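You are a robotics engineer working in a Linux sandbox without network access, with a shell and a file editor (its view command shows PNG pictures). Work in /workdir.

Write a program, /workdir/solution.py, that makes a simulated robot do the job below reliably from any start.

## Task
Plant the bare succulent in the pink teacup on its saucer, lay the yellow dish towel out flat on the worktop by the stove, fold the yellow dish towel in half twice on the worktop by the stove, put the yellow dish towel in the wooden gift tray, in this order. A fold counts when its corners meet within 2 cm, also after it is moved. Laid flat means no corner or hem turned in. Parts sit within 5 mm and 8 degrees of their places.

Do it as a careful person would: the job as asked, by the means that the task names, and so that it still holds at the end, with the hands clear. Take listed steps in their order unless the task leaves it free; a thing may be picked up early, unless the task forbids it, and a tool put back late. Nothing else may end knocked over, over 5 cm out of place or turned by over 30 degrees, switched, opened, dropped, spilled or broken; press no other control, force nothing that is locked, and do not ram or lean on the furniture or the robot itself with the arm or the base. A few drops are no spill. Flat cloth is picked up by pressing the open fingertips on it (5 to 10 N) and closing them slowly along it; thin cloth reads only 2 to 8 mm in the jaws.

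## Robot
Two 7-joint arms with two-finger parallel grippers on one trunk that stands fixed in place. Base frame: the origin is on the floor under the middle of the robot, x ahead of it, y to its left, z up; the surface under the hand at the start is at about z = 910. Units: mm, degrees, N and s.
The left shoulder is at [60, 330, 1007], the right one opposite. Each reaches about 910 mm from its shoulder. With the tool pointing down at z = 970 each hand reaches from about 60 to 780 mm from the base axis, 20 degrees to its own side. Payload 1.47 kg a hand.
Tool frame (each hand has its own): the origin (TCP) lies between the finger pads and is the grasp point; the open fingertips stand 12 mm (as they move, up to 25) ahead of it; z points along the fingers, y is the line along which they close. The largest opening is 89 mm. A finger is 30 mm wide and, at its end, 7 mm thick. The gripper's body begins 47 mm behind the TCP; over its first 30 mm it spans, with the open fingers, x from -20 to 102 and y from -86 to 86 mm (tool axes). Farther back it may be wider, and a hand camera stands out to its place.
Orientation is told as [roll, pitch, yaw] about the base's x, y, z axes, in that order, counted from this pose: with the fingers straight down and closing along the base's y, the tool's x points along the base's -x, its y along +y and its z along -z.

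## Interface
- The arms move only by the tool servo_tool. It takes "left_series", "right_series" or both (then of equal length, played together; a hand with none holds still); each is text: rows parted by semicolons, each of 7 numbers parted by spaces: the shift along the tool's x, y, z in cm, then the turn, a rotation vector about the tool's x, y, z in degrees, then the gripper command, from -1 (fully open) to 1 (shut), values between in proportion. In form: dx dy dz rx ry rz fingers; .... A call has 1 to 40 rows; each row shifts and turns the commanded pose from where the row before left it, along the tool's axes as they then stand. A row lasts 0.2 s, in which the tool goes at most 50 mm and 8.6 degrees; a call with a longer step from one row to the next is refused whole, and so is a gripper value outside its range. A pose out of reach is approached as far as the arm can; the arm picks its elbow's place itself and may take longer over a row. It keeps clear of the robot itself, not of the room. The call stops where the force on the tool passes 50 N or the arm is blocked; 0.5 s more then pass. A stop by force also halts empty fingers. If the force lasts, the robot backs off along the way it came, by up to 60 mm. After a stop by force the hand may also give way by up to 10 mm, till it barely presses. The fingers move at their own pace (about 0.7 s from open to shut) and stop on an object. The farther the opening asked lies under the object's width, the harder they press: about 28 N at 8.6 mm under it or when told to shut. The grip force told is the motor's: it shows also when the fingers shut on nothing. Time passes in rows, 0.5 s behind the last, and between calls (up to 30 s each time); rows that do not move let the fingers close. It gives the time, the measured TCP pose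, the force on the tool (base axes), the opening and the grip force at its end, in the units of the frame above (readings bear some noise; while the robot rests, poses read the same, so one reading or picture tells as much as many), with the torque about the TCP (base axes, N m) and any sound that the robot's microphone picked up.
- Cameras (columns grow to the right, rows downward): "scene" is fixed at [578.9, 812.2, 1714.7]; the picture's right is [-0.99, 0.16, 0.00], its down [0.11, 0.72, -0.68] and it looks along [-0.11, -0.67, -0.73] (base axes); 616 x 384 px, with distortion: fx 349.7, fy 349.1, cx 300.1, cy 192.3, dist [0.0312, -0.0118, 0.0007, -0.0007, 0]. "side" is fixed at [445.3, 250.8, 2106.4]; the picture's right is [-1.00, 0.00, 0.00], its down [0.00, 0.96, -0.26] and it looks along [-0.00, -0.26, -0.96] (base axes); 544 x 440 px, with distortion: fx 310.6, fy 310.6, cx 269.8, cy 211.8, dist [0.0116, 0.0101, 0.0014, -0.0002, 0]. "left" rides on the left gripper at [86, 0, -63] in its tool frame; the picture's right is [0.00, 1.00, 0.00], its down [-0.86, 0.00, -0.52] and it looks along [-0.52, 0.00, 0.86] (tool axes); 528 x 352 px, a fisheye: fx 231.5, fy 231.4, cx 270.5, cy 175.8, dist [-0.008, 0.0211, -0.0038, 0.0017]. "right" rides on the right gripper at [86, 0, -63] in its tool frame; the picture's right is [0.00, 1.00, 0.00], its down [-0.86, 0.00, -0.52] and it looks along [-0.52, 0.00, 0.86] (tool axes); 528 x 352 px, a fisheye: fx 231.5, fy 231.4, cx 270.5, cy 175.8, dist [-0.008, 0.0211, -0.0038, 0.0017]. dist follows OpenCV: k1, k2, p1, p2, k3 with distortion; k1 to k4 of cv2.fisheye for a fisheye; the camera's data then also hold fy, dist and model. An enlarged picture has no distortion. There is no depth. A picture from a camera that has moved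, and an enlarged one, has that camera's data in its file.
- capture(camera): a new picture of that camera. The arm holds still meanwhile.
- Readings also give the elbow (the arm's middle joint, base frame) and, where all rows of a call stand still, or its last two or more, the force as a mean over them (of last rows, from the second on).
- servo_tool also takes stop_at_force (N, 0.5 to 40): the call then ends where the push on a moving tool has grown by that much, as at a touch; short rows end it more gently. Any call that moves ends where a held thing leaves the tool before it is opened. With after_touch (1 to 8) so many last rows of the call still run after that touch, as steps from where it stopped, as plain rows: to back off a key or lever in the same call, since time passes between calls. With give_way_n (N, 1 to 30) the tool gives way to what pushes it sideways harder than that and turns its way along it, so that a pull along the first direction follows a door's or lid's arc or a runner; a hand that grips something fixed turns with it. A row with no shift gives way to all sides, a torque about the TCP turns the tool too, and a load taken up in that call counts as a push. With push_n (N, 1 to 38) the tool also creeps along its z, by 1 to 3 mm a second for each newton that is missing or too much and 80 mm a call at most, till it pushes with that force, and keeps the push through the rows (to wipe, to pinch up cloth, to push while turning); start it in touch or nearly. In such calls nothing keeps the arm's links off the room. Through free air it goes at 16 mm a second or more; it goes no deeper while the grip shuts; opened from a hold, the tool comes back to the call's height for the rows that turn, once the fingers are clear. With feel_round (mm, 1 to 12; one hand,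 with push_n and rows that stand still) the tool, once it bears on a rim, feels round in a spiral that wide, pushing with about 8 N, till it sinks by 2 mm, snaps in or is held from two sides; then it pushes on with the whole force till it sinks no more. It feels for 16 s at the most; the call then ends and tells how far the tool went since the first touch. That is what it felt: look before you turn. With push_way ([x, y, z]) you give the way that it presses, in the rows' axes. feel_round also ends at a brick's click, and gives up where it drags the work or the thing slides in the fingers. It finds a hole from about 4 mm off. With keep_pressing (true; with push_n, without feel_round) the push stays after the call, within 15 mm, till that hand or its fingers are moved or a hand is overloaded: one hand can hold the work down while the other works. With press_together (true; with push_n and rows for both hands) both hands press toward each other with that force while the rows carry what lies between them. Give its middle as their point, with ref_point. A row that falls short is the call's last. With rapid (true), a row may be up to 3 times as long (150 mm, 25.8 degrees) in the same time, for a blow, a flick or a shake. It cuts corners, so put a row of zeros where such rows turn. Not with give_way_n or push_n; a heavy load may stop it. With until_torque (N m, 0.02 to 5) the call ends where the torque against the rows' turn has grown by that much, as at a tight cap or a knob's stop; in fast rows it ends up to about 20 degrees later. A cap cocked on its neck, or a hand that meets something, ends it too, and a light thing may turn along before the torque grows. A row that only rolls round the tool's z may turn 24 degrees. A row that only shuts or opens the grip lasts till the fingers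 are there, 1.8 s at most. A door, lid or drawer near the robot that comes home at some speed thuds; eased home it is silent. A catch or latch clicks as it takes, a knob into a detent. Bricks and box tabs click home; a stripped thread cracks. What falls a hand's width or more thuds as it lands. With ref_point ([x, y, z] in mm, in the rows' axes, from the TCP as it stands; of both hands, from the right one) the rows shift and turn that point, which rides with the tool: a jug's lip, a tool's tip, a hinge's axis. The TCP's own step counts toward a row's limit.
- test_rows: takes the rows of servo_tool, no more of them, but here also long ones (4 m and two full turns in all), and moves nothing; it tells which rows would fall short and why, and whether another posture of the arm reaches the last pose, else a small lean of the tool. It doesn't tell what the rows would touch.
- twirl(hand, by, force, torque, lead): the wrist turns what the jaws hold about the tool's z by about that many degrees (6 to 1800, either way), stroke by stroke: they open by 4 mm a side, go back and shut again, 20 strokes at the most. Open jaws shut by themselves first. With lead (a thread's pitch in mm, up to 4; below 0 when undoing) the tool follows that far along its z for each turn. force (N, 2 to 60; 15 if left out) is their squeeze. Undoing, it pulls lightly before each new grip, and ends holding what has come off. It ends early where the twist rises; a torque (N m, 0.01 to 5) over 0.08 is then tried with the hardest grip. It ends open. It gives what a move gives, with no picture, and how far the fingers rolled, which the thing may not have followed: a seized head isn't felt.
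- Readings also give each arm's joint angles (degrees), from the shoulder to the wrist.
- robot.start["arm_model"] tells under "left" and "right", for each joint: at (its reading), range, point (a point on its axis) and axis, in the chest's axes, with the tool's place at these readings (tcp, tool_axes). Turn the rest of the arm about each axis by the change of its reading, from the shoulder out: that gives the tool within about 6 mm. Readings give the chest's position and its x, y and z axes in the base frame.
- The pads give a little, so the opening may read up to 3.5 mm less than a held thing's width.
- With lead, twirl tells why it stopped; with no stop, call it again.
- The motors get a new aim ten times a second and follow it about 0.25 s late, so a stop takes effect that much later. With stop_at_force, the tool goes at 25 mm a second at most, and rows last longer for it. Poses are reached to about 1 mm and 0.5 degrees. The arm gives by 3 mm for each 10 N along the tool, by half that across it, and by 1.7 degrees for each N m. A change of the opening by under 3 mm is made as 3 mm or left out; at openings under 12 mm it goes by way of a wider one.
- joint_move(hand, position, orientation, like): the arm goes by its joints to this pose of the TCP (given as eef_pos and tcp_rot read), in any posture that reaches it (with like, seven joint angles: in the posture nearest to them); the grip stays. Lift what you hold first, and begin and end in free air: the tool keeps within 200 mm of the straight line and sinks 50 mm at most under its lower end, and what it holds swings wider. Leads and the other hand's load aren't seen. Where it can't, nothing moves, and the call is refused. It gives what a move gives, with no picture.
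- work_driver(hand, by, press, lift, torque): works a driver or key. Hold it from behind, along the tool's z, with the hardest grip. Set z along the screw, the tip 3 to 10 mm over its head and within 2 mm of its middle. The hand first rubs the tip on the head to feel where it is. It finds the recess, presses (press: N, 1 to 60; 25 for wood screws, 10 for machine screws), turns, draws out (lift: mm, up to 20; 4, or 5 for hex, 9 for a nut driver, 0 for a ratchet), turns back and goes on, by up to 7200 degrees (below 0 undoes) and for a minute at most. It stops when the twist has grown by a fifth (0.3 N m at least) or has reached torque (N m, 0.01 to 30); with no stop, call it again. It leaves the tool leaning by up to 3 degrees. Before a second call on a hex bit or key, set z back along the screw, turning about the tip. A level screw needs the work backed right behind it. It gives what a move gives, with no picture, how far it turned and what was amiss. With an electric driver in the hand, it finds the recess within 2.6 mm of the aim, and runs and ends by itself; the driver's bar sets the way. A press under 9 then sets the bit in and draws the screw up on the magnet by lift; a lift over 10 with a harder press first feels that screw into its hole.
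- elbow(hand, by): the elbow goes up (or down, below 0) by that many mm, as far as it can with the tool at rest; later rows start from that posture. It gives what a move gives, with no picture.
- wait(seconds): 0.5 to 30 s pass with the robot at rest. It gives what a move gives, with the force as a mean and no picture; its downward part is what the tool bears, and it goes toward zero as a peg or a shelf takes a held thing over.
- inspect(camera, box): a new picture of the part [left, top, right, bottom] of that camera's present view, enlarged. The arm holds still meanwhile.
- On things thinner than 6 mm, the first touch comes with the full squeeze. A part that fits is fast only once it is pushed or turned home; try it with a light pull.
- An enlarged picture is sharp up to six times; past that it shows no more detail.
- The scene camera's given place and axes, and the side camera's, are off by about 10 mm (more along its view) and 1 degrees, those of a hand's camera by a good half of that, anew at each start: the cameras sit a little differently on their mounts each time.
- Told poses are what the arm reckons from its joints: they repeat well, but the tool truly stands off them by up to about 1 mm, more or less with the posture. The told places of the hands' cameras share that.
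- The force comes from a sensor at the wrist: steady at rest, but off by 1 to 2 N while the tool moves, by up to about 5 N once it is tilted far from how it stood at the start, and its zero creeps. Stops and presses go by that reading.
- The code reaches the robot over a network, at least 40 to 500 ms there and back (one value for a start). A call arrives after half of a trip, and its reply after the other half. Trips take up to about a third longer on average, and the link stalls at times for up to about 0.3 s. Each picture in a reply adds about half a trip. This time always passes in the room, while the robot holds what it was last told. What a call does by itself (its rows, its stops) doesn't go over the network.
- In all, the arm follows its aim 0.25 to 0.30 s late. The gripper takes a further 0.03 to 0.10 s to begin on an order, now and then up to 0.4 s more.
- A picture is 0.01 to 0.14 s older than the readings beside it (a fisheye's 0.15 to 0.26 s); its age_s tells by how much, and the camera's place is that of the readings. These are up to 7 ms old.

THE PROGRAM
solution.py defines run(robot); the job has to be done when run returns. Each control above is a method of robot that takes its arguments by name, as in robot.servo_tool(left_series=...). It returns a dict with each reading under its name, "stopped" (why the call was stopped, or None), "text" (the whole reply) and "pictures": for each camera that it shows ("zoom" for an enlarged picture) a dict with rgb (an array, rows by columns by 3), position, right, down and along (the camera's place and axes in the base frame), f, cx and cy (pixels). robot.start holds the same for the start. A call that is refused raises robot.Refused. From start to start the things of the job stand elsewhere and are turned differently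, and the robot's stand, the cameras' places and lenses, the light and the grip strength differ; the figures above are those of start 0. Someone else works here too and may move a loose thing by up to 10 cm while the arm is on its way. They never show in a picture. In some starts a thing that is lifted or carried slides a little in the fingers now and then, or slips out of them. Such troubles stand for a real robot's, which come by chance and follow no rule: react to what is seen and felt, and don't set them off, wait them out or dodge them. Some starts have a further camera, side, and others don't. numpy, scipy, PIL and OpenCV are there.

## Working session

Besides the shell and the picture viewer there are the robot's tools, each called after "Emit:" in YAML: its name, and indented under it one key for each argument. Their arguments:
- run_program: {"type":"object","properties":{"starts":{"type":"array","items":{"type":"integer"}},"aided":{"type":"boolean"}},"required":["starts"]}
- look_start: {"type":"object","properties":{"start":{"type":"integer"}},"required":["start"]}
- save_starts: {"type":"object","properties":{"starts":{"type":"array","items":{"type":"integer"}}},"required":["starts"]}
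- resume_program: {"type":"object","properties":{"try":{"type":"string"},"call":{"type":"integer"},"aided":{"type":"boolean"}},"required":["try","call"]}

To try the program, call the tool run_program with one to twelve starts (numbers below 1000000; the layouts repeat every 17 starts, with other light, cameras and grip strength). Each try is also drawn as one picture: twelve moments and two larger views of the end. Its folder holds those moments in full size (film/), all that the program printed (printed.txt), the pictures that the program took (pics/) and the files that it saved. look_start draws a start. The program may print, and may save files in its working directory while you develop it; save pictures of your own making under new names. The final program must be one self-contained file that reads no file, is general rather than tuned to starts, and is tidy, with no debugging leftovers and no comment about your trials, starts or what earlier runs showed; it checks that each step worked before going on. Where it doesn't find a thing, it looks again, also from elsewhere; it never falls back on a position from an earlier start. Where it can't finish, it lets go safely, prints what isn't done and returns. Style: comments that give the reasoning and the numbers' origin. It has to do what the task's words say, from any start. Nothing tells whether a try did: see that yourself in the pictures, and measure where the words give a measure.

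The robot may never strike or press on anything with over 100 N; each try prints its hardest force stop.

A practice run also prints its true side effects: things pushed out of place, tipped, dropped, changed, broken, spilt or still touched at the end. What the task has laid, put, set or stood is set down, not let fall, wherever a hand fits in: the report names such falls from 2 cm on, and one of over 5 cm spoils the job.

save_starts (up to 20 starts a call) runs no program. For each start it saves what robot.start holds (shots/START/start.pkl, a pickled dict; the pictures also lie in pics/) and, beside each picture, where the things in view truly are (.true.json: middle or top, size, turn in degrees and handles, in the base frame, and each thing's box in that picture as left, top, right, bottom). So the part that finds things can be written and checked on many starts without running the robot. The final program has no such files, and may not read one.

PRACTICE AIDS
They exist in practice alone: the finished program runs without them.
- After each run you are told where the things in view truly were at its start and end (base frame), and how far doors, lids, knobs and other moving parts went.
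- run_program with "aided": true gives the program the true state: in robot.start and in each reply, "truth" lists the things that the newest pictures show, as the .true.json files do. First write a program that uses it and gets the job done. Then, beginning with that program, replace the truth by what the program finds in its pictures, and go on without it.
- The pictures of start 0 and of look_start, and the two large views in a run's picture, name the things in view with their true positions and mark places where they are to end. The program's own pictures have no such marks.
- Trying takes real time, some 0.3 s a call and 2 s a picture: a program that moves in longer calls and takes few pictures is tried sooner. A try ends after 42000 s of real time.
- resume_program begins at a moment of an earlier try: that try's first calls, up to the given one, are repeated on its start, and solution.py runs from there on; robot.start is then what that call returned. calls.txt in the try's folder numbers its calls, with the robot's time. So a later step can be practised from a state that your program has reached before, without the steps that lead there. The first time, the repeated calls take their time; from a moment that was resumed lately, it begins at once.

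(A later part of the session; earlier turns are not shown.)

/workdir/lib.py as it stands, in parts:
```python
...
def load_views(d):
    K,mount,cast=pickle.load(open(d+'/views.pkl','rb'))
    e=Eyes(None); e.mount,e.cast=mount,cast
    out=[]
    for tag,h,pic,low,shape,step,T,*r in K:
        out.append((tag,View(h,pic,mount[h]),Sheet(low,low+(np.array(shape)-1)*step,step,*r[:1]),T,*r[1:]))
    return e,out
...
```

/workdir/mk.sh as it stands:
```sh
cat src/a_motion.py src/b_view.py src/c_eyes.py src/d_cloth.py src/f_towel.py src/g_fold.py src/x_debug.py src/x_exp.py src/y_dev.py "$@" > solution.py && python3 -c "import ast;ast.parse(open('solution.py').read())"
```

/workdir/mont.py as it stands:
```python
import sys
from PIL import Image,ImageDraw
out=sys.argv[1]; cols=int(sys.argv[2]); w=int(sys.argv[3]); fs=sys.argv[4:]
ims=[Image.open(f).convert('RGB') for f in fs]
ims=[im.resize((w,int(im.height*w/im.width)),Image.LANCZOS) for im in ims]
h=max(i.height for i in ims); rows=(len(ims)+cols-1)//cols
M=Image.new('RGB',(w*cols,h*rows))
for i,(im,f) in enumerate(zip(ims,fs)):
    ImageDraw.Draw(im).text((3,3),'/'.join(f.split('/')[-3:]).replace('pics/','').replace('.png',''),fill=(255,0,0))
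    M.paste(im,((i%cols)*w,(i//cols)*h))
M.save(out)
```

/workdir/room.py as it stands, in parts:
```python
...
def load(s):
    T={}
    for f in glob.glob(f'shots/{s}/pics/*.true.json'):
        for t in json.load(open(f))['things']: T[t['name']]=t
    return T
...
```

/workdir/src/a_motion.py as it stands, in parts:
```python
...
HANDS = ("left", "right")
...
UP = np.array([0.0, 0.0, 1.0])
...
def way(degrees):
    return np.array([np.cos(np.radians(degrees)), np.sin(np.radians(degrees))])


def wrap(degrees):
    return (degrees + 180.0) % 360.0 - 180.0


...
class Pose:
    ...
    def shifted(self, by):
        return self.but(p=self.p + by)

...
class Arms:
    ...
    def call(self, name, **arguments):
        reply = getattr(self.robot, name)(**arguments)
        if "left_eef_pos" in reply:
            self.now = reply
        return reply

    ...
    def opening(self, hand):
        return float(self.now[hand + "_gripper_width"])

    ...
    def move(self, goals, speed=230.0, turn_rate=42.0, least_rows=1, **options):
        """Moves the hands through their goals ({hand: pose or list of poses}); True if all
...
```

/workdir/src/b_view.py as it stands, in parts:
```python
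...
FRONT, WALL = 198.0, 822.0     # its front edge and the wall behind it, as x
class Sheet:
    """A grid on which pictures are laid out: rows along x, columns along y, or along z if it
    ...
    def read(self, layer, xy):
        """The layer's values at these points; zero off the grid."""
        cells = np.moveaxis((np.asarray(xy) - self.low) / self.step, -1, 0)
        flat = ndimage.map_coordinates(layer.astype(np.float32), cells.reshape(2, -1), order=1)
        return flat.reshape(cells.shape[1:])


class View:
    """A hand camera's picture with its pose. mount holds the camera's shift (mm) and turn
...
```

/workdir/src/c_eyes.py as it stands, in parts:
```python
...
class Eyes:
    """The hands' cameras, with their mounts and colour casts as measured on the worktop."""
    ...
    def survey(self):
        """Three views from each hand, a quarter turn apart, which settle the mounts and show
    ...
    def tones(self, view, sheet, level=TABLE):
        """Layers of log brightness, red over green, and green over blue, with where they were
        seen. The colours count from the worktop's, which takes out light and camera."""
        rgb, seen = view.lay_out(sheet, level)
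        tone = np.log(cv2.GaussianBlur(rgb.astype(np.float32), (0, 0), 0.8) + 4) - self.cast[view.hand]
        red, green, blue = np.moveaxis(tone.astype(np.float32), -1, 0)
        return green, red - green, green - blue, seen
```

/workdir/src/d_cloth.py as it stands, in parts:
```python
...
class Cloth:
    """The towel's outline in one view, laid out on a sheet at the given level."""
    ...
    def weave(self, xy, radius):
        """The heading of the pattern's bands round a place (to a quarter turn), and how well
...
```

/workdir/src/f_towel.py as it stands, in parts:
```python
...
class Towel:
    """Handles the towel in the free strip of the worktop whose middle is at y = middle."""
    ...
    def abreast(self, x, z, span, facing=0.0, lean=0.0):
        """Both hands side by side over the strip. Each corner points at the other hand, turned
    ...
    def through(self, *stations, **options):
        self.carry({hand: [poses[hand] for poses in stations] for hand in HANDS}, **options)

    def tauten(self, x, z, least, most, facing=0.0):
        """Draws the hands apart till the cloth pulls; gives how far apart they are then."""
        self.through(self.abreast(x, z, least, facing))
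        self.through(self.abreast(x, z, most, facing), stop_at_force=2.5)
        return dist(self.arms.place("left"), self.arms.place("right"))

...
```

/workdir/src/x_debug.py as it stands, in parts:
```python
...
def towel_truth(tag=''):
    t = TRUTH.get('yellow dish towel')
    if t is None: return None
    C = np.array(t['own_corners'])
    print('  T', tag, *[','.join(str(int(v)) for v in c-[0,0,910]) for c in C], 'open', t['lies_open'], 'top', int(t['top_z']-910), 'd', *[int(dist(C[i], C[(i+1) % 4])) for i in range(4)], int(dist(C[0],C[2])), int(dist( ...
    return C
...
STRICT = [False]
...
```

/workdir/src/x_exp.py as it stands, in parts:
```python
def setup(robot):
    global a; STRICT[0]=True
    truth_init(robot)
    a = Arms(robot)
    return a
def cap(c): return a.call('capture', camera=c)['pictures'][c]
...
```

View /workdir/v/m.png

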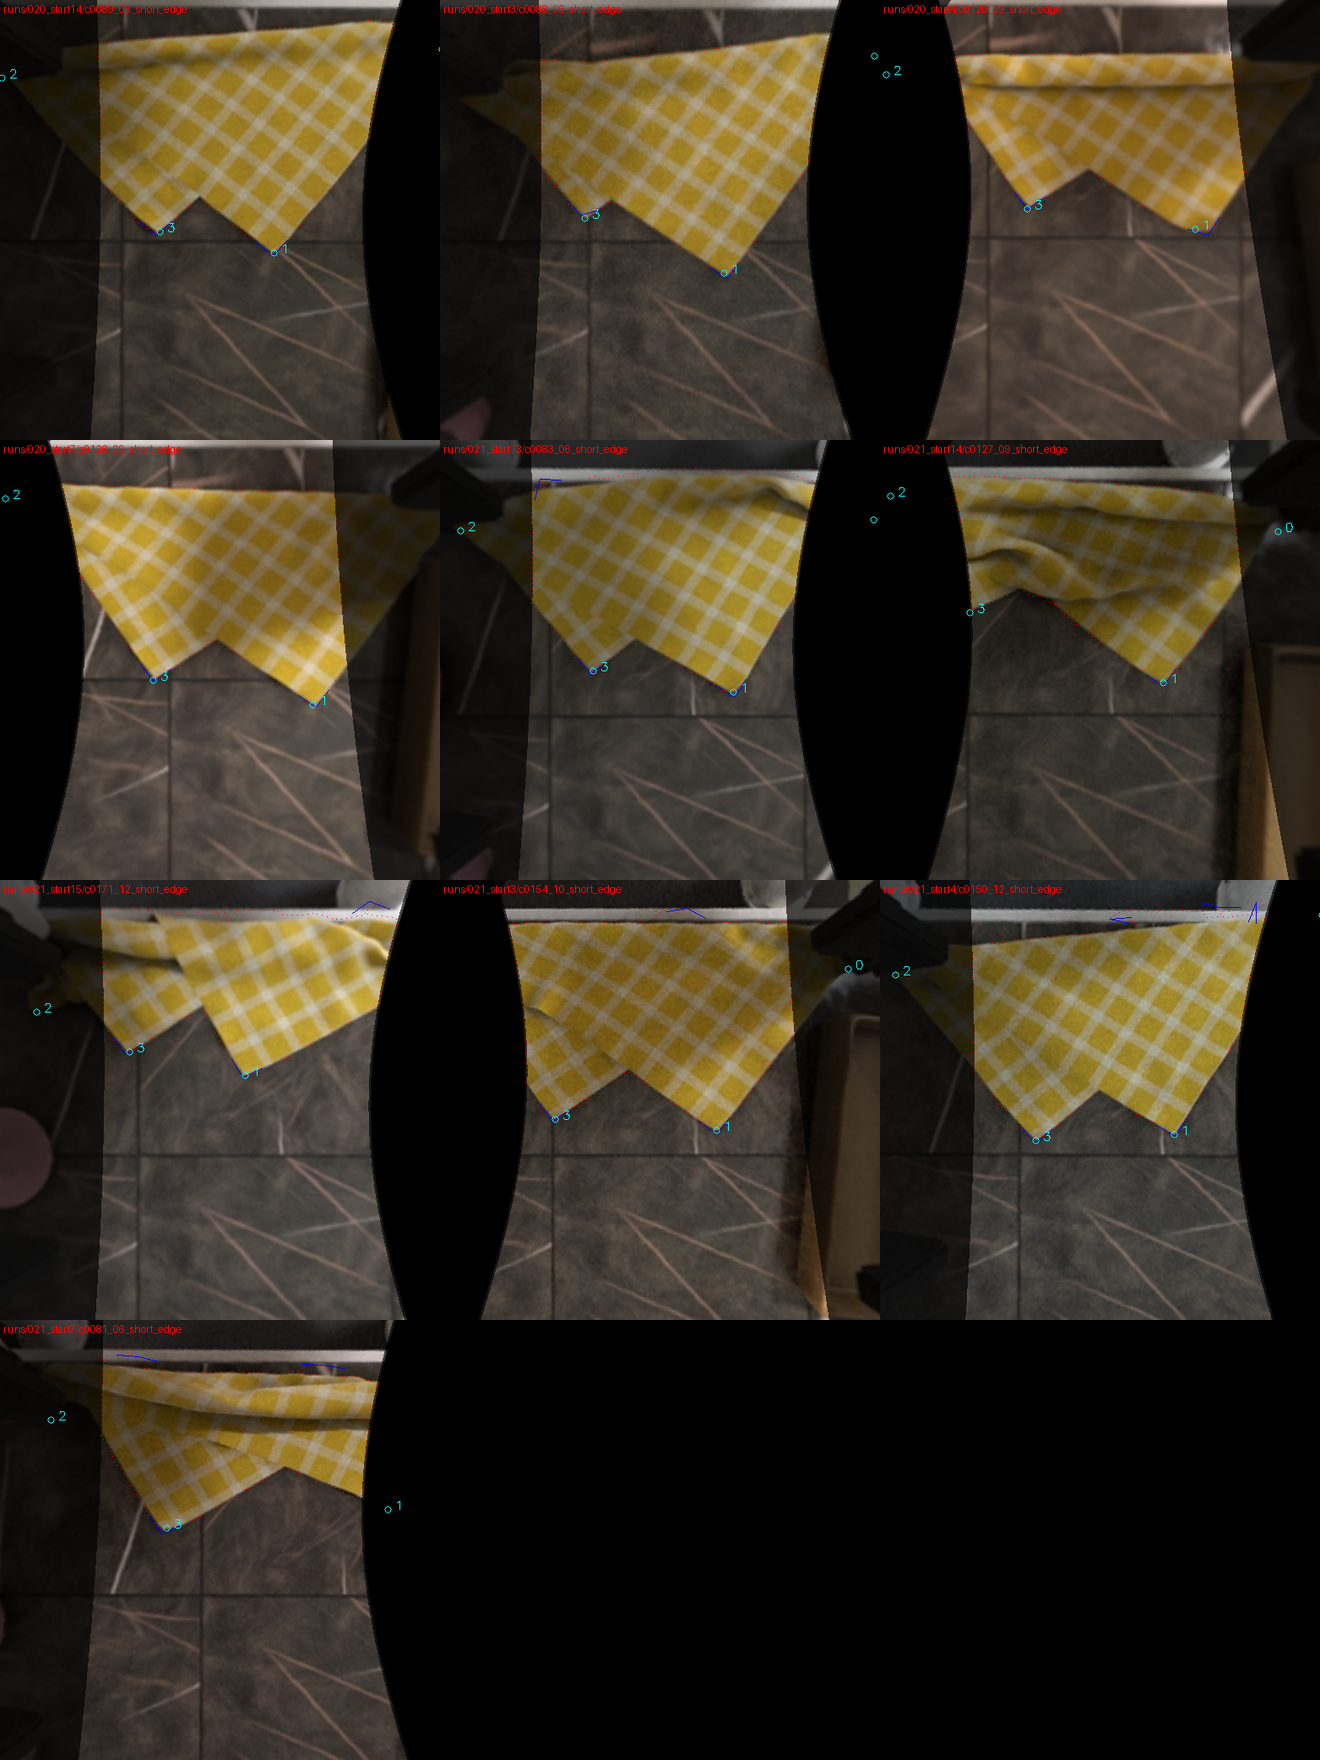

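```bash
cd /workdir && python3 mont.py v/m.png 3 400 runs/021_start*/c*heap.png; cat > t7.py <<'E'
from lib import *
for d in sorted(glob.glob('runs/02[01]_start*')):
    e,V=load_views(d)
    for tag,view,sheet,T,*r in V:
        if tag!='short_edge': continue
        c=Cloth(e,view,sheet)
        tips=[t for t in c.tips() if t.xy[0]>320]
        ring=c.ring
        out=[]
        for t in tips:
            w=c.weave(t.xy+50*way(t.inward),35); out.append((t.xy.round(),round(t.angle),round(wrap(4*t.hems[0])/4),round(wrap(4*t.hems[1])/4),round(w[0]),round(w[1],2)))
        print(d,out)
        if len(tips)==2:
            m=(tips[0].xy+tips[1].xy)/2; near=ring[(abs(ring[:,1]-m[1])<abs(tips[0].xy[1]-tips[1].xy[1])/2)&(ring[:,0]>280)]; n=near[near[:,0].argmin()]
            print('    notch',n.round(),np.round(c.weave(n-(55,0),35),2))
E
python3 t7.py
```

```text
runs/020_start14 [(array([479.,   3.]), 96, 42, -42, -45, np.float32(0.54)), (array([502., 143.]), 94, -42, -38, -39, np.float32(0.61))]
    notch [434.  55.] [-38.05   0.64]
runs/020_start3 [(array([455., -44.]), 111, 19, 40, -37, np.float32(0.49)), (array([530., 129.]), 90, -36, -36, -36, np.float32(0.57))]
    notch [439.  -9.] [-34.85   0.59]
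runs/020_start4 [(array([447.,  14.]), 94, 33, 37, 35, np.float32(0.55)), (array([478., 228.]), 107, -33, -16, -32, np.float32(0.53))]
    notch [401.  88.] [-34.89   0.6 ]
runs/020_start7 [(array([485., -54.]), 93, 33, 36, 35, np.float32(0.59)), (array([516., 139.]), 94, -37, -33, -35, np.float32(0.56))]
    notch [437.  19.] [-37.34   0.58]
runs/021_start13 [(array([437., -89.]), 92, 38, 40, 43, np.float32(0.5)), (array([464.,  82.]), 92, -33, -31, -32, np.float32(0.61))]
    notch [397. -36.] [-31.28   0.59]
runs/021_start14 [(array([451., 194.]), 94, -39, -34, -36, np.float32(0.57))]
runs/021_start15 [(array([366., -52.]), 95, 30, 35, 35, np.float32(0.54)), (array([393.,  87.]), 97, 24, 31, 28, np.float32(0.58))]
    notch [312.  38.] [26.13  0.58]
runs/021_start3 [(array([445., -37.]), 93, 34, 37, 35, np.float32(0.61)), (array([460., 156.]), 95, -40, -35, -37, np.float32(0.6))]
    notch [386.  51.] [-35.95   0.62]
runs/021_start4 [(array([471., -17.]), 93, 39, 42, 40, np.float32(0.6)), (array([463., 149.]), 91, -32, -31, -31, np.float32(0.62))]
    notch [410.  59.] [-32.58   0.57]
runs/021_start7 [(array([413., -84.]), 98, 24, 32, 30, np.float32(0.56))]
```

View /workdir/v/m.png

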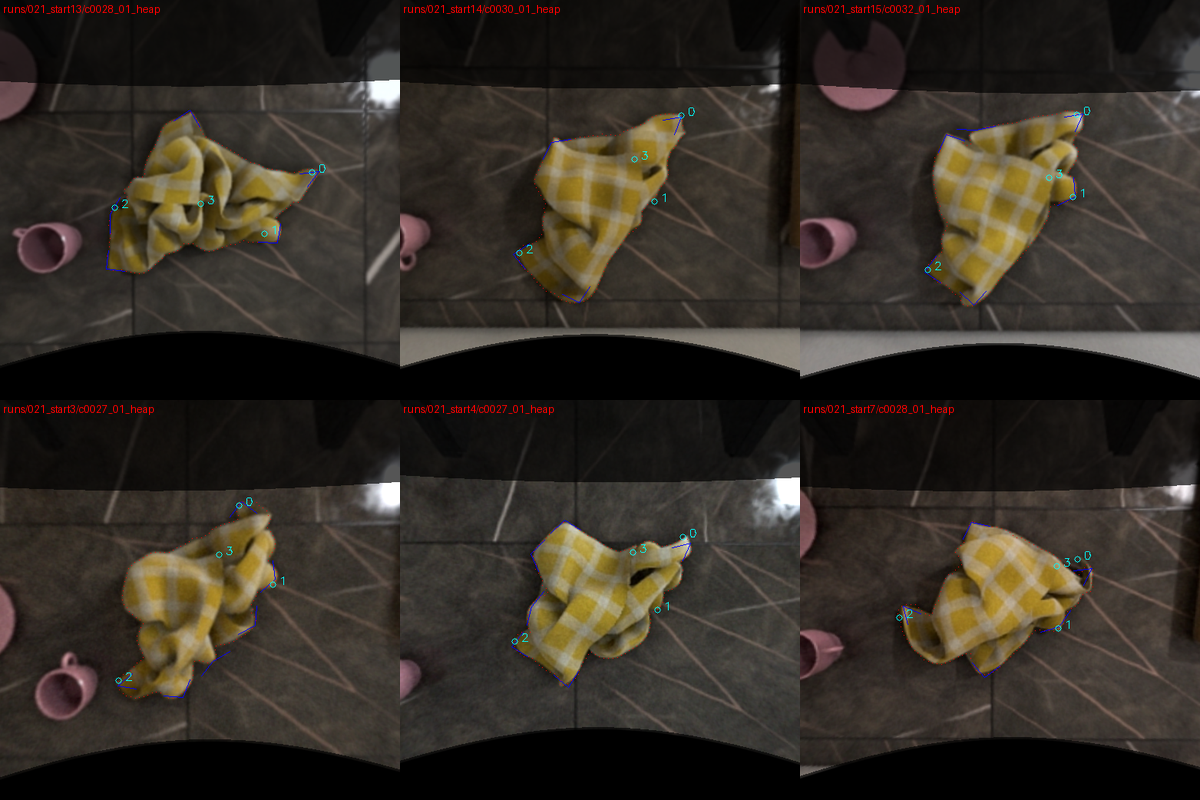

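```bash
cd /workdir && python3 mont.py v/m.png 6 230 runs/021_start{15,14,7,4,3}/c*_{0[3-9],1[01]}_{trailU,trail,tip}.png 2>/dev/null || python3 mont.py v/m.png 6 230 $(for s in 15 14 7 4 3; do ls runs/021_start$s/c*.png | grep -A2 trailU | grep -v '^--'; done)
```

```text
(no output)
```

View /workdir/v/m.png

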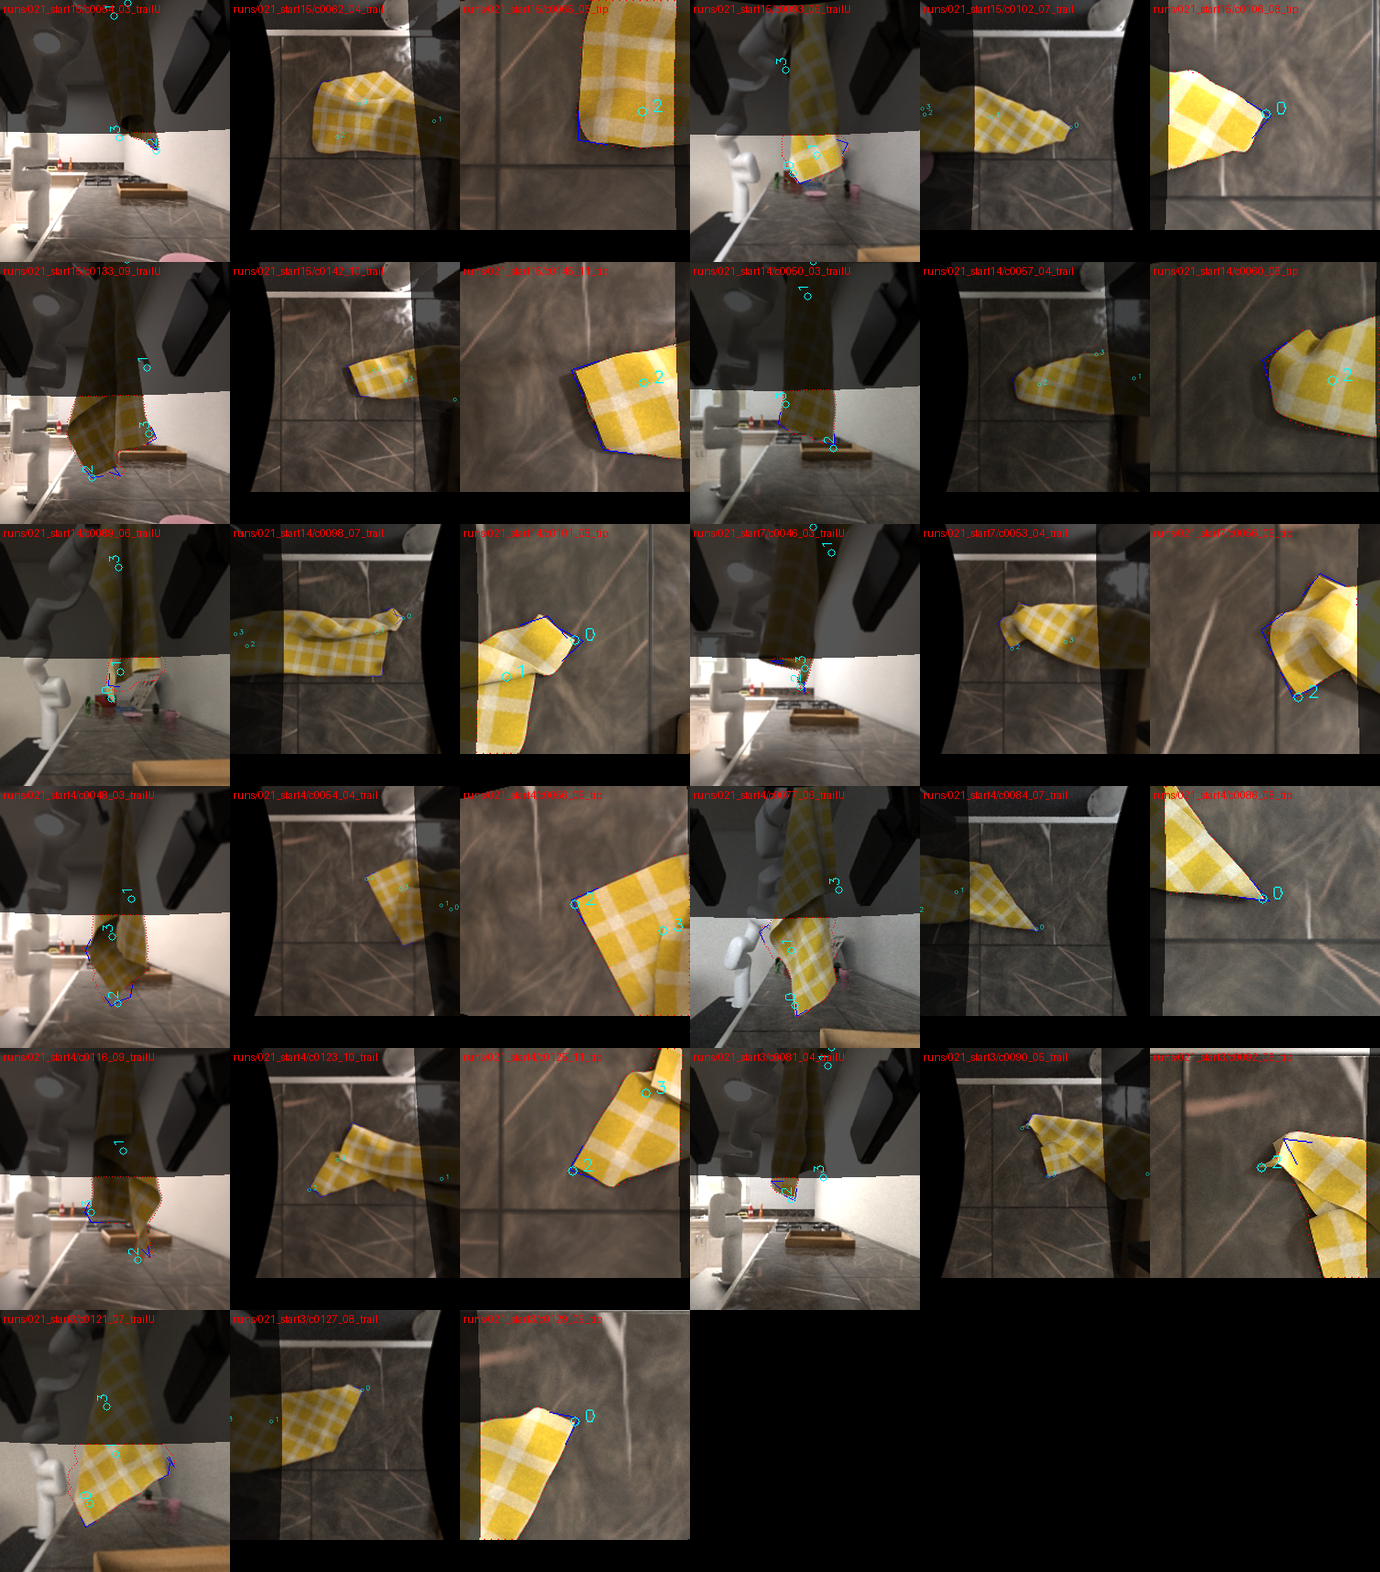

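```bash
cd /workdir && cat > src/e27.py <<'E'
def shake(hands, v, n=3, rows=1):
    S={h:a.aim[h] for h in hands}
    seq=[]
    for i in range(n): seq+= [1,-1]
    ok=a.move({h:[S[h].shifted(np.array(v)*s) for s in seq]+[S[h]]*3 for h in hands},speed=745/rows,rapid=True)
    a.call('wait',seconds=1.0)
    cap('scene'); towel_truth(f'shake {v} {ok} {[a.opening(h) for h in hands]}')
def run(robot):
    global tw
    setup(robot); VERB[0]=False; STRICT[0]=False
    tw=Towel(a,None,40); tw.held={'right': -47, 'left': 43}
    tw.through({hand: a.aim[hand].shifted(120 * UP) for hand in HANDS})
    span = tw.tauten(400, 1430, 180, 330, 0) - 4
    print(span); cap('scene'); towel_truth('hang')
    tw.through(tw.abreast(430,1430,span-10))
    shake(HANDS,(35,0,0))
    shake(HANDS,(0,0,35))
    shake(HANDS,(70,0,0))
    shake(HANDS,(0,0,60))
    shake(HANDS,(0,70,0))
    span = tw.tauten(400, 1430, 180, 330, 0) - 4
    print(span); cap('scene'); towel_truth('hang')
E
sh mk.sh src/e27.py
```

```text
(no output)
```

Emit:
resume_program:
  try: "021_start13"
  call: 47
  aided: true

```text
start 13: the program crashed; ended at 125 s after 23 calls; force stops 0; side effects: gift towel is still touched; picture: runs/043_start13/film.png
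truly, at the start (base frame, mm): small pink saucer middle [445.0, -308.0, 919.0], turned 28.0 degrees; pink teacup middle [651.0, -232.0, 936.0], turned -117.0 degrees; bare succulent middle [714.0, -408.0, 945.0], turned 171.0 degrees; yellow dish towel middle [602.0, -50.0, 932.0], its own corners [[566.0, 96.0, 932.0], [646.0, 34.0, 911.0], [612.0, -161.0, 911.0], [607.0, -49.0, 967.0]], 21% lying open; worktop by the stove top [510.0, -100.0, 910.0], turned -90.0 degrees; tray top [602.0, 372.0, 917.0], turned -85.0 degrees; green trellis dome middle [308.0, -650.0, 948.0], turned -90.0 degrees; sweet pea seedling middle [257.0, -770.0, 951.0], turned -90.0 degrees; sweet pea seedling middle [257.0, -842.0, 951.0], turned -90.0 degrees; old red saucepan middle [402.0, -775.0, 962.0], turned -90.0 degrees; blue trellis hoop middle [526.0, -650.0, 918.0], turned -90.0 degrees
truly, at the end (base frame, mm): small pink saucer middle [445.0, -308.0, 919.0], turned 28.0 degrees; pink teacup middle [651.0, -232.0, 936.0], turned -117.0 degrees; bare succulent middle [714.0, -408.0, 945.0], turned 171.0 degrees; yellow dish towel middle [412.0, 163.0, 1187.0], its own corners [[393.0, 163.0, 1016.0], [412.0, 92.0, 938.0], [377.0, 206.0, 1191.0], [439.0, 199.0, 1432.0]], 16% lying open; worktop by the stove top [510.0, -100.0, 910.0], turned -90.0 degrees; tray top [602.0, 372.0, 917.0], turned -85.0 degrees
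truly, parts that move: cooker oven dial turns from 0 (shut) to 260 (open) degrees: 0 at the start, 0 to 0 on the way, 0 at the end; left back unit cupboard door turns from 0 (shut) to 94 (open) degrees: 0 at the start, 0 to 0 on the way, 0 at the end; middle back unit cupboard door turns from 0 (shut) to 94 (open) degrees: 0 at the start, 0 to 0 on the way, 0 at the end
222.80198411830528
  T hang 379,120,87 403,-97,172 419,-84,507 412,154,503 open 0.13 top 521 d 234 335 238 418 468 415
  T shake (35, 0, 0) True [3.3, 9.6] 406,138,86 375,-69,153 449,-76,507 441,147,503 open 0.12 top 521 d 219 361 223 418 474 416
  SHORT of {'left': (array([ 429.2,  146.9, 1430.1]), 226.95509842669082), 'right': (array([ 430.4,  -66.6, 1429.9]), 137.07864674406662)} every row is in reach elbows [139.1, 261.0, 1285.8] [117.9, -216.1, 1275.9]
  T shake (0, 0, 35) False [3.3, 9.6] 413,139,110 378,-57,178 449,-77,532 442,148,527 open 0.11 top 546 d 210 361 225 418 475 409
  T shake (70, 0, 0) True [3.3, 9.6] 416,139,109 382,-53,177 454,-77,532 446,148,526 open 0.11 top 546 d 206 363 225 418 476 407
  T shake (0, 0, 60) True [3.3, 9.6] 416,138,109 383,-55,177 454,-77,532 446,148,526 open 0.12 top 546 d 207 362 225 418 476 408
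  T shake (0, 70, 0) False [3.3, 0.0] 393,165,114 424,117,30 401,236,281 447,218,525 open 0.16 top 529 d 101 278 248 417 181 505
  SHORT of {'left': (array([ 400.,  130., 1430.]), 227.0), 'right': (array([ 400.,  -50., 1430.]), 137.0)} left hand would fall short: row 1, 2 (row 1: joint 4 at its end (1 is at the shoulder); short by 19.0 mm and 0.0 degrees; another posture of the arm reaches the last pose) elbows [140.1, 208.0, 1266.1] [80.0, -201.0, 1274.2]
Traceback (most recent call last):
  File "solution.py", line 994, in run
    span = tw.tauten(400, 1430, 180, 330, 0) - 4
           ~~~~~~~~~^^^^^^^^^^^^^^^^^^^^^^^^
  File "solution.py", line 685, in tauten
    self.through(self.abreast(x, z, least, facing))
    ~~~~~~~~~~~~^^^^^^^^^^^^^^^^^^^^^^^^^^^^^^^^^^^
  File "solution.py", line 681, in through
    self.carry({hand: [poses[hand] for poses in stations] for hand in HANDS}, **options)
    ~~~~~~~~~~^^^^^^^^^^^^^^^^^^^^^^^^^^^^^^^^^^^^^^^^^^^^^^^^^^^^^^^^^^^^^^^^^^^^^^^^^^
  File "solution.py", line 585, in carry
    raise Again("the towel slipped out")
<run_path>.Again: the towel slipped out
```

```bash
cd /workdir && ls runs/016_start9 runs/021_start3/pics | head -40; cat > t8.py <<'E'
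from lib import *
import json
def survey_views(d):
    fs=sorted(glob.glob(d+'/pics/*_left.png')+glob.glob(d+'/pics/*_right.png'))
    return fs
print(survey_views('runs/021_start3')[:10])
print(open(survey_views('runs/021_start3')[3][:-3]+'json').read()[:900])
E
python3 t8.py; python3 mont.py v/m.png 3 480 $(ls runs/021_start13/pics/*_left.png runs/021_start13/pics/*_right.png | sort | head -8 | tail -6)
```

```text
runs/016_start9:
calls.txt
film
film.png
pics
printed.txt
solution.py
survey_3122.pkl

runs/021_start3/pics:
000_left.json
000_left.png
000_right.json
000_right.png
000_scene.json
000_scene.png
000_side.json
000_side.png
004_left.json
004_left.png
005_right.json
005_right.png
009_left.json
009_left.png
010_right.json
010_right.png
013_left.json
013_left.png
014_right.json
014_right.png
018_left.json
018_left.png
021_left.json
021_left.png
022_zoom.json
022_zoom.png
032_left.json
032_left.png
033_zoom.json
033_zoom.png
['runs/021_start3/pics/000_left.png', 'runs/021_start3/pics/000_right.png', 'runs/021_start3/pics/004_left.png', 'runs/021_start3/pics/005_right.png', 'runs/021_start3/pics/009_left.png', 'runs/021_start3/pics/010_right.png', 'runs/021_start3/pics/013_left.png', 'runs/021_start3/pics/014_right.png', 'runs/021_start3/pics/018_left.png', 'runs/021_start3/pics/021_left.png']
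{"position": [400.6, -417.4, 1332.4], "right": [-1.0, 0.0065, 0.0006], "down": [0.0059, 0.8576, 0.5143], "along": [0.0028, 0.5143, -0.8576], "f": 231.5, "cx": 270.5, "cy": 175.8, "fy": 231.4, "dist": [-0.008, 0.0211, -0.0038, 0.0017], "model": "fisheye", "age_s": 0.2}
```

View /workdir/v/m.png

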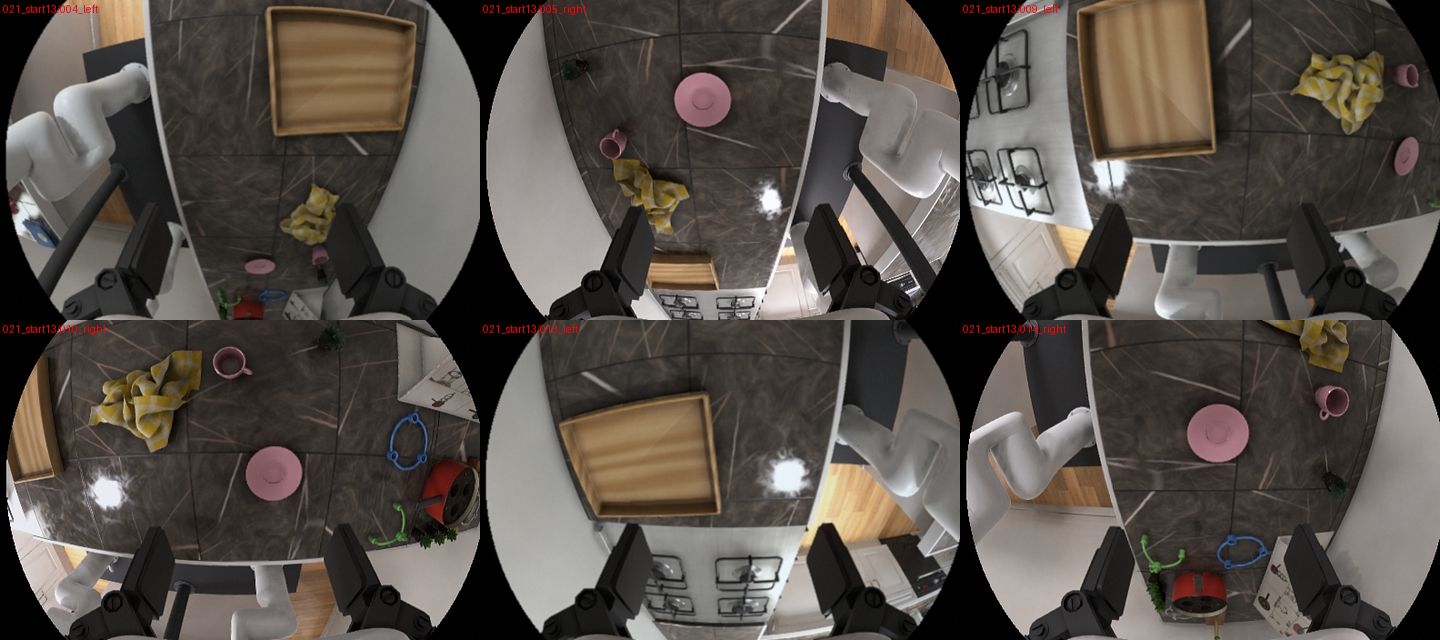

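```bash
cd /workdir && cat >> lib.py <<'E'
import json,os
def load_pic(f):
    p=json.load(open(f[:-3]+'json')); p['rgb']=np.array(Image.open(f).convert('RGB')); return p
class FakeArms:
    def __init__(s,pics): s.pics=pics
    def move(s,*a,**k): return True
    def call(s,name,**k):
        if name=='capture': return {'pictures':{k['camera']:s.pics[k['camera']].pop(0)}}
def load_survey(d):
    c=d+'/svy.pkl'
    pics={h:[load_pic(f) for f in sorted(glob.glob(f'{d}/pics/*_{h}.png'))[1:4]] for h in HANDS}
    if os.path.exists(c):
        e=Eyes(None); e.mount,e.cast=pickle.load(open(c,'rb'))
        V=[View(h,pics[h][i],e.mount[h]) for i in range(3) for h in HANDS]
    else:
        e=Eyes(FakeArms(pics)); V=e.survey(); pickle.dump((e.mount,e.cast),open(c,'wb'))
    n=int(d.split('start')[1])%17
    T={}
    for f in glob.glob(f'shots/{n}/pics/*.true.json')+glob.glob(f'shots/{n}/*.true.json'):
        j=json.load(open(f))
        for t in (j if isinstance(j,list) else j['things']): T[t['name']]=t
    return e,V,T
E
cat > t8.py <<'E'
from lib import *
D=['runs/016_start1','runs/016_start9']+sorted(glob.glob('runs/021_start*'))
ims=[]
for d in D:
    e,V,T=load_survey(d)
    sheet=Sheet((FRONT,-800),(WALL,700),2.0)
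    out=[]
    for lev,f in ((935,lambda l,r,y:np.minimum(r,-y)/0.1),(965,lambda l,r,y:-r/0.25*(l<0.1)),(950,lambda l,r,y:np.minimum(np.minimum(r/0.05,y/0.1),(0.6-y)/0.15)*(l-np.median(l)>0.3))):
        S=0;N=0
        for v in V:
            l,r,y,s=e.tones(v,sheet,lev); S=S+np.clip(f(l-np.median(l[s]),r,y),0,1)*s; N=N+s
        out.append(S/np.maximum(N,1))
    ims.append((np.dstack(out)*255).astype(np.uint8))
    print(d,{k:T[k].get('centre') for k in ('bare succulent','pink teacup','small pink saucer')}, T['bare succulent'])
Image.fromarray(np.vstack([np.hstack(ims[i:i+2]) for i in range(0,8,2)])).save('v/m.png')
E
python3 t8.py | cut -c1-420
```

```text
runs/016_start1 {'bare succulent': [730.0, -616.0, 945.0], 'pink teacup': [690.0, -453.0, 936.0], 'small pink saucer': [522.0, -450.0, 919.0]} {'name': 'bare succulent', 'centre': [730.0, -616.0, 945.0], 'size': [48.0, 48.0, 70.0], 'yaw': 131.0, 'tilt': 0, 'foot_top_z': [910.0, 980.0], 'box': [65, 241, 88, 268]}
runs/016_start9 {'bare succulent': [692.0, -499.0, 945.0], 'pink teacup': [699.0, -249.0, 936.0], 'small pink saucer': [497.0, -260.0, 919.0]} {'name': 'bare succulent', 'centre': [692.0, -499.0, 945.0], 'size': [48.0, 48.0, 70.0], 'yaw': 149.0, 'tilt': 0, 'foot_top_z': [910.0, 980.0], 'box': [87, 219, 107, 243]}
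runs/021_start13 {'bare succulent': [714.0, -408.0, 945.0], 'pink teacup': [651.0, -232.0, 936.0], 'small pink saucer': [445.0, -308.0, 919.0]} {'name': 'bare succulent', 'centre': [714.0, -408.0, 945.0], 'size': [48.0, 48.0, 70.0], 'yaw': 171.0, 'tilt': 0, 'foot_top_z': [910.0, 980.0], 'box': [108, 232, 130, 258]}
runs/021_start14 {'bare succulent': [694.0, -392.0, 945.0], 'pink teacup': [710.0, -205.0, 936.0], 'small pink saucer': [530.0, -300.0, 919.0]} {'name': 'bare succulent', 'centre': [694.0, -392.0, 945.0], 'size': [48.0, 48.0, 70.0], 'yaw': -165.0, 'tilt': 0, 'foot_top_z': [910.0, 980.0], 'box': [79, 219, 102, 245]}
runs/021_start15 {'bare succulent': [704.0, -326.0, 945.0], 'pink teacup': [701.0, -228.0, 936.0], 'small pink saucer': [486.0, -186.0, 919.0]} {'name': 'bare succulent', 'centre': [704.0, -326.0, 945.0], 'size': [48.0, 48.0, 70.0], 'yaw': 126.0, 'tilt': 0, 'foot_top_z': [910.0, 980.0], 'box': [87, 241, 113, 271]}
runs/021_start3 {'bare succulent': [657.0, -434.0, 945.0], 'pink teacup': [682.0, -174.0, 936.0], 'small pink saucer': [609.0, -307.0, 919.0]} {'name': 'bare succulent', 'centre': [657.0, -434.0, 945.0], 'size': [48.0, 48.0, 70.0], 'yaw': 106.0, 'tilt': 0, 'foot_top_z': [910.0, 980.0], 'box': [69, 208, 91, 234]}
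runs/021_start4 {'bare succulent': [684.0, -448.0, 945.0], 'pink teacup': [663.0, -267.0, 936.0], 'small pink saucer': [536.0, -353.0, 919.0]} {'name': 'bare succulent', 'centre': [684.0, -448.0, 945.0], 'size': [48.0, 48.0, 70.0], 'yaw': -152.0, 'tilt': 0, 'foot_top_z': [910.0, 980.0], 'box': [66, 219, 90, 248]}
runs/021_start7 {'bare succulent': [644.0, -418.0, 945.0], 'pink teacup': [670.0, -246.0, 936.0], 'small pink saucer': [514.0, -314.0, 919.0]} {'name': 'bare succulent', 'centre': [644.0, -418.0, 945.0], 'size': [48.0, 48.0, 70.0], 'yaw': 96.0, 'tilt': 0, 'foot_top_z': [910.0, 980.0], 'box': [95, 219, 118, 245]}
```

View /workdir/v/m.png

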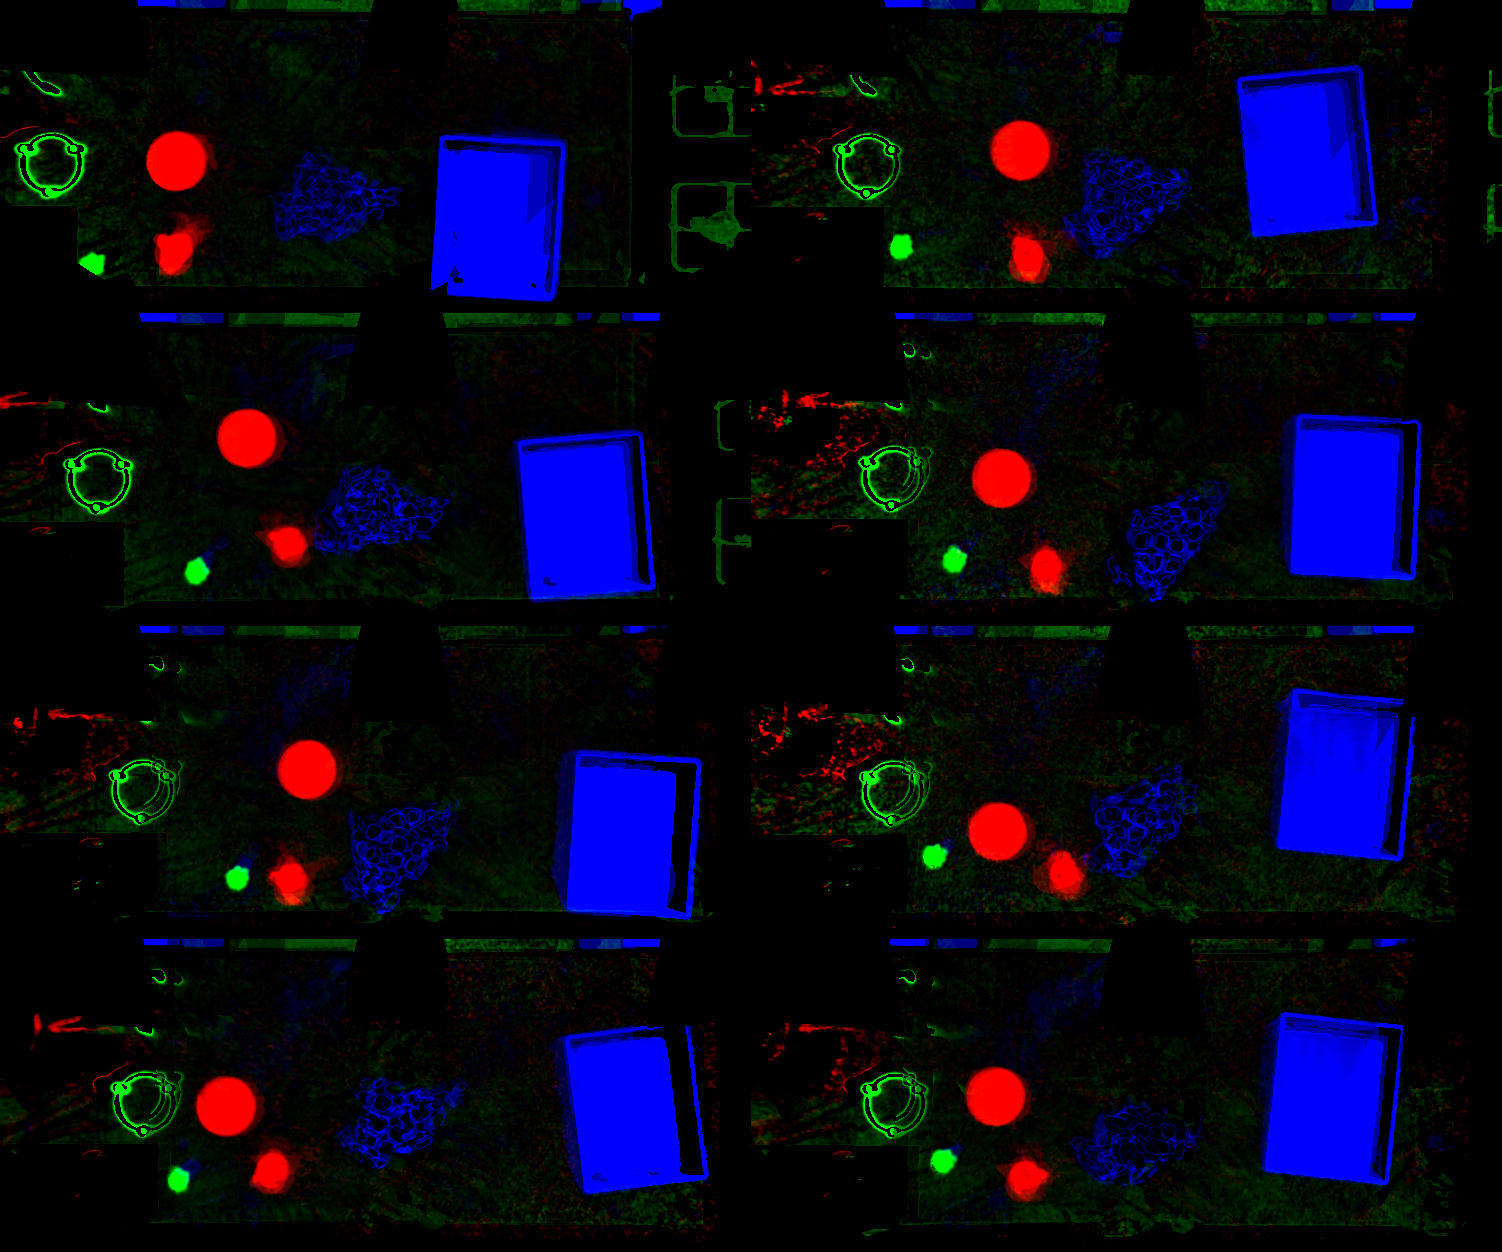

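```bash
cd /workdir && grep -l "small pink saucer')" runs/*/solution.py; r=$(dirname $(grep -l "st(); *$\|def st()" runs/*/solution.py | head -1)); echo $r; ls $r/pics | grep zoom.png; python3 mont.py v/m.png 3 400 $r/pics/*zoom.png; python3 - <<'E'
import json,glob
for n in range(17):
    T={}
    for f in glob.glob(f'shots/{n}/pics/*.true.json'):
        j=json.load(open(f))
        for t in (j if isinstance(j,list) else j['things']): T[t['name']]=t
    g=lambda k:[int(v) for v in (T[k].get('centre') or T[k].get('top'))[:2]] if k in T else None
    L=[k for k in T if 'leaf' in k]
    print(n,'S',g('small pink saucer'),'C',g('pink teacup'),'P',g('bare succulent'),'T',g('yellow dish towel'),'Y',g('tray'),int(T['tray']['yaw']+90),'off',g('worktop by the stove'),[(T[k].get('centre'),T[k].get('size'),T[k].get('yaw'),T[k].get('tilt')) for k in L][:1] if n<2 else '')
E
```

```text
runs/009_start8/solution.py
runs/010_start8/solution.py
runs/009_start8
005_zoom.png
0 S [423, -155] C [636, -259] P [704, -349] T [620, 68] Y [572, 393] -22 off [510, 0] []
1 S [522, -450] C [690, -453] P [730, -616] T [606, -141] Y [636, 195] -4 off [510, -200] []
2 S [418, -210] C [634, -30] P [731, -265] T [704, 117] Y [492, 491] -6 off [510, 100] 
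3 S [609, -307] C [682, -174] P [657, -434] T [588, -21] Y [496, 391] -6 off [510, 0] 
4 S [536, -353] C [663, -267] P [684, -448] T [559, -6] Y [535, 471] 7 off [510, 0] 
5 S [478, -195] C [673, -338] P [443, -350] T [697, 7] Y [524, 473] -12 off [510, 0] 
6 S [573, -280] C [706, -235] P [765, -419] T [598, -93] Y [552, 305] -27 off [510, -100] 
7 S [514, -314] C [670, -246] P [644, -418] T [607, -28] Y [516, 366] -6 off [510, 0] 
8 S [561, -138] C [727, -345] P [475, -354] T [707, 34] Y [564, 311] -6 off [510, 0] 
9 S [497, -260] C [699, -249] P [692, -499] T [605, -54] Y [499, 310] 6 off [510, -50] 
10 S [373, -348] C [644, -234] P [549, -412] T [610, -88] Y [618, 326] 12 off [510, -50] 
11 S [480, -69] C [714, -118] P [625, -257] T [609, 65] Y [567, 504] -27 off [510, 100] 
12 S [567, -317] C [581, -180] P [705, -343] T [564, -43] Y [577, 433] -2 off [510, 0] 
13 S [445, -308] C [651, -232] P [714, -408] T [602, -50] Y [602, 372] 5 off [510, -100] 
14 S [530, -300] C [710, -205] P [694, -392] T [658, 31] Y [566, 410] -2 off [510, 0] 
15 S [486, -186] C [701, -228] P [704, -326] T [654, -12] Y [616, 467] -4 off [510, 0] 
16 S [427, -133] C [688, -170] P [637, -277] T [699, 71] Y [542, 518] -2 off [510, 50] 
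```

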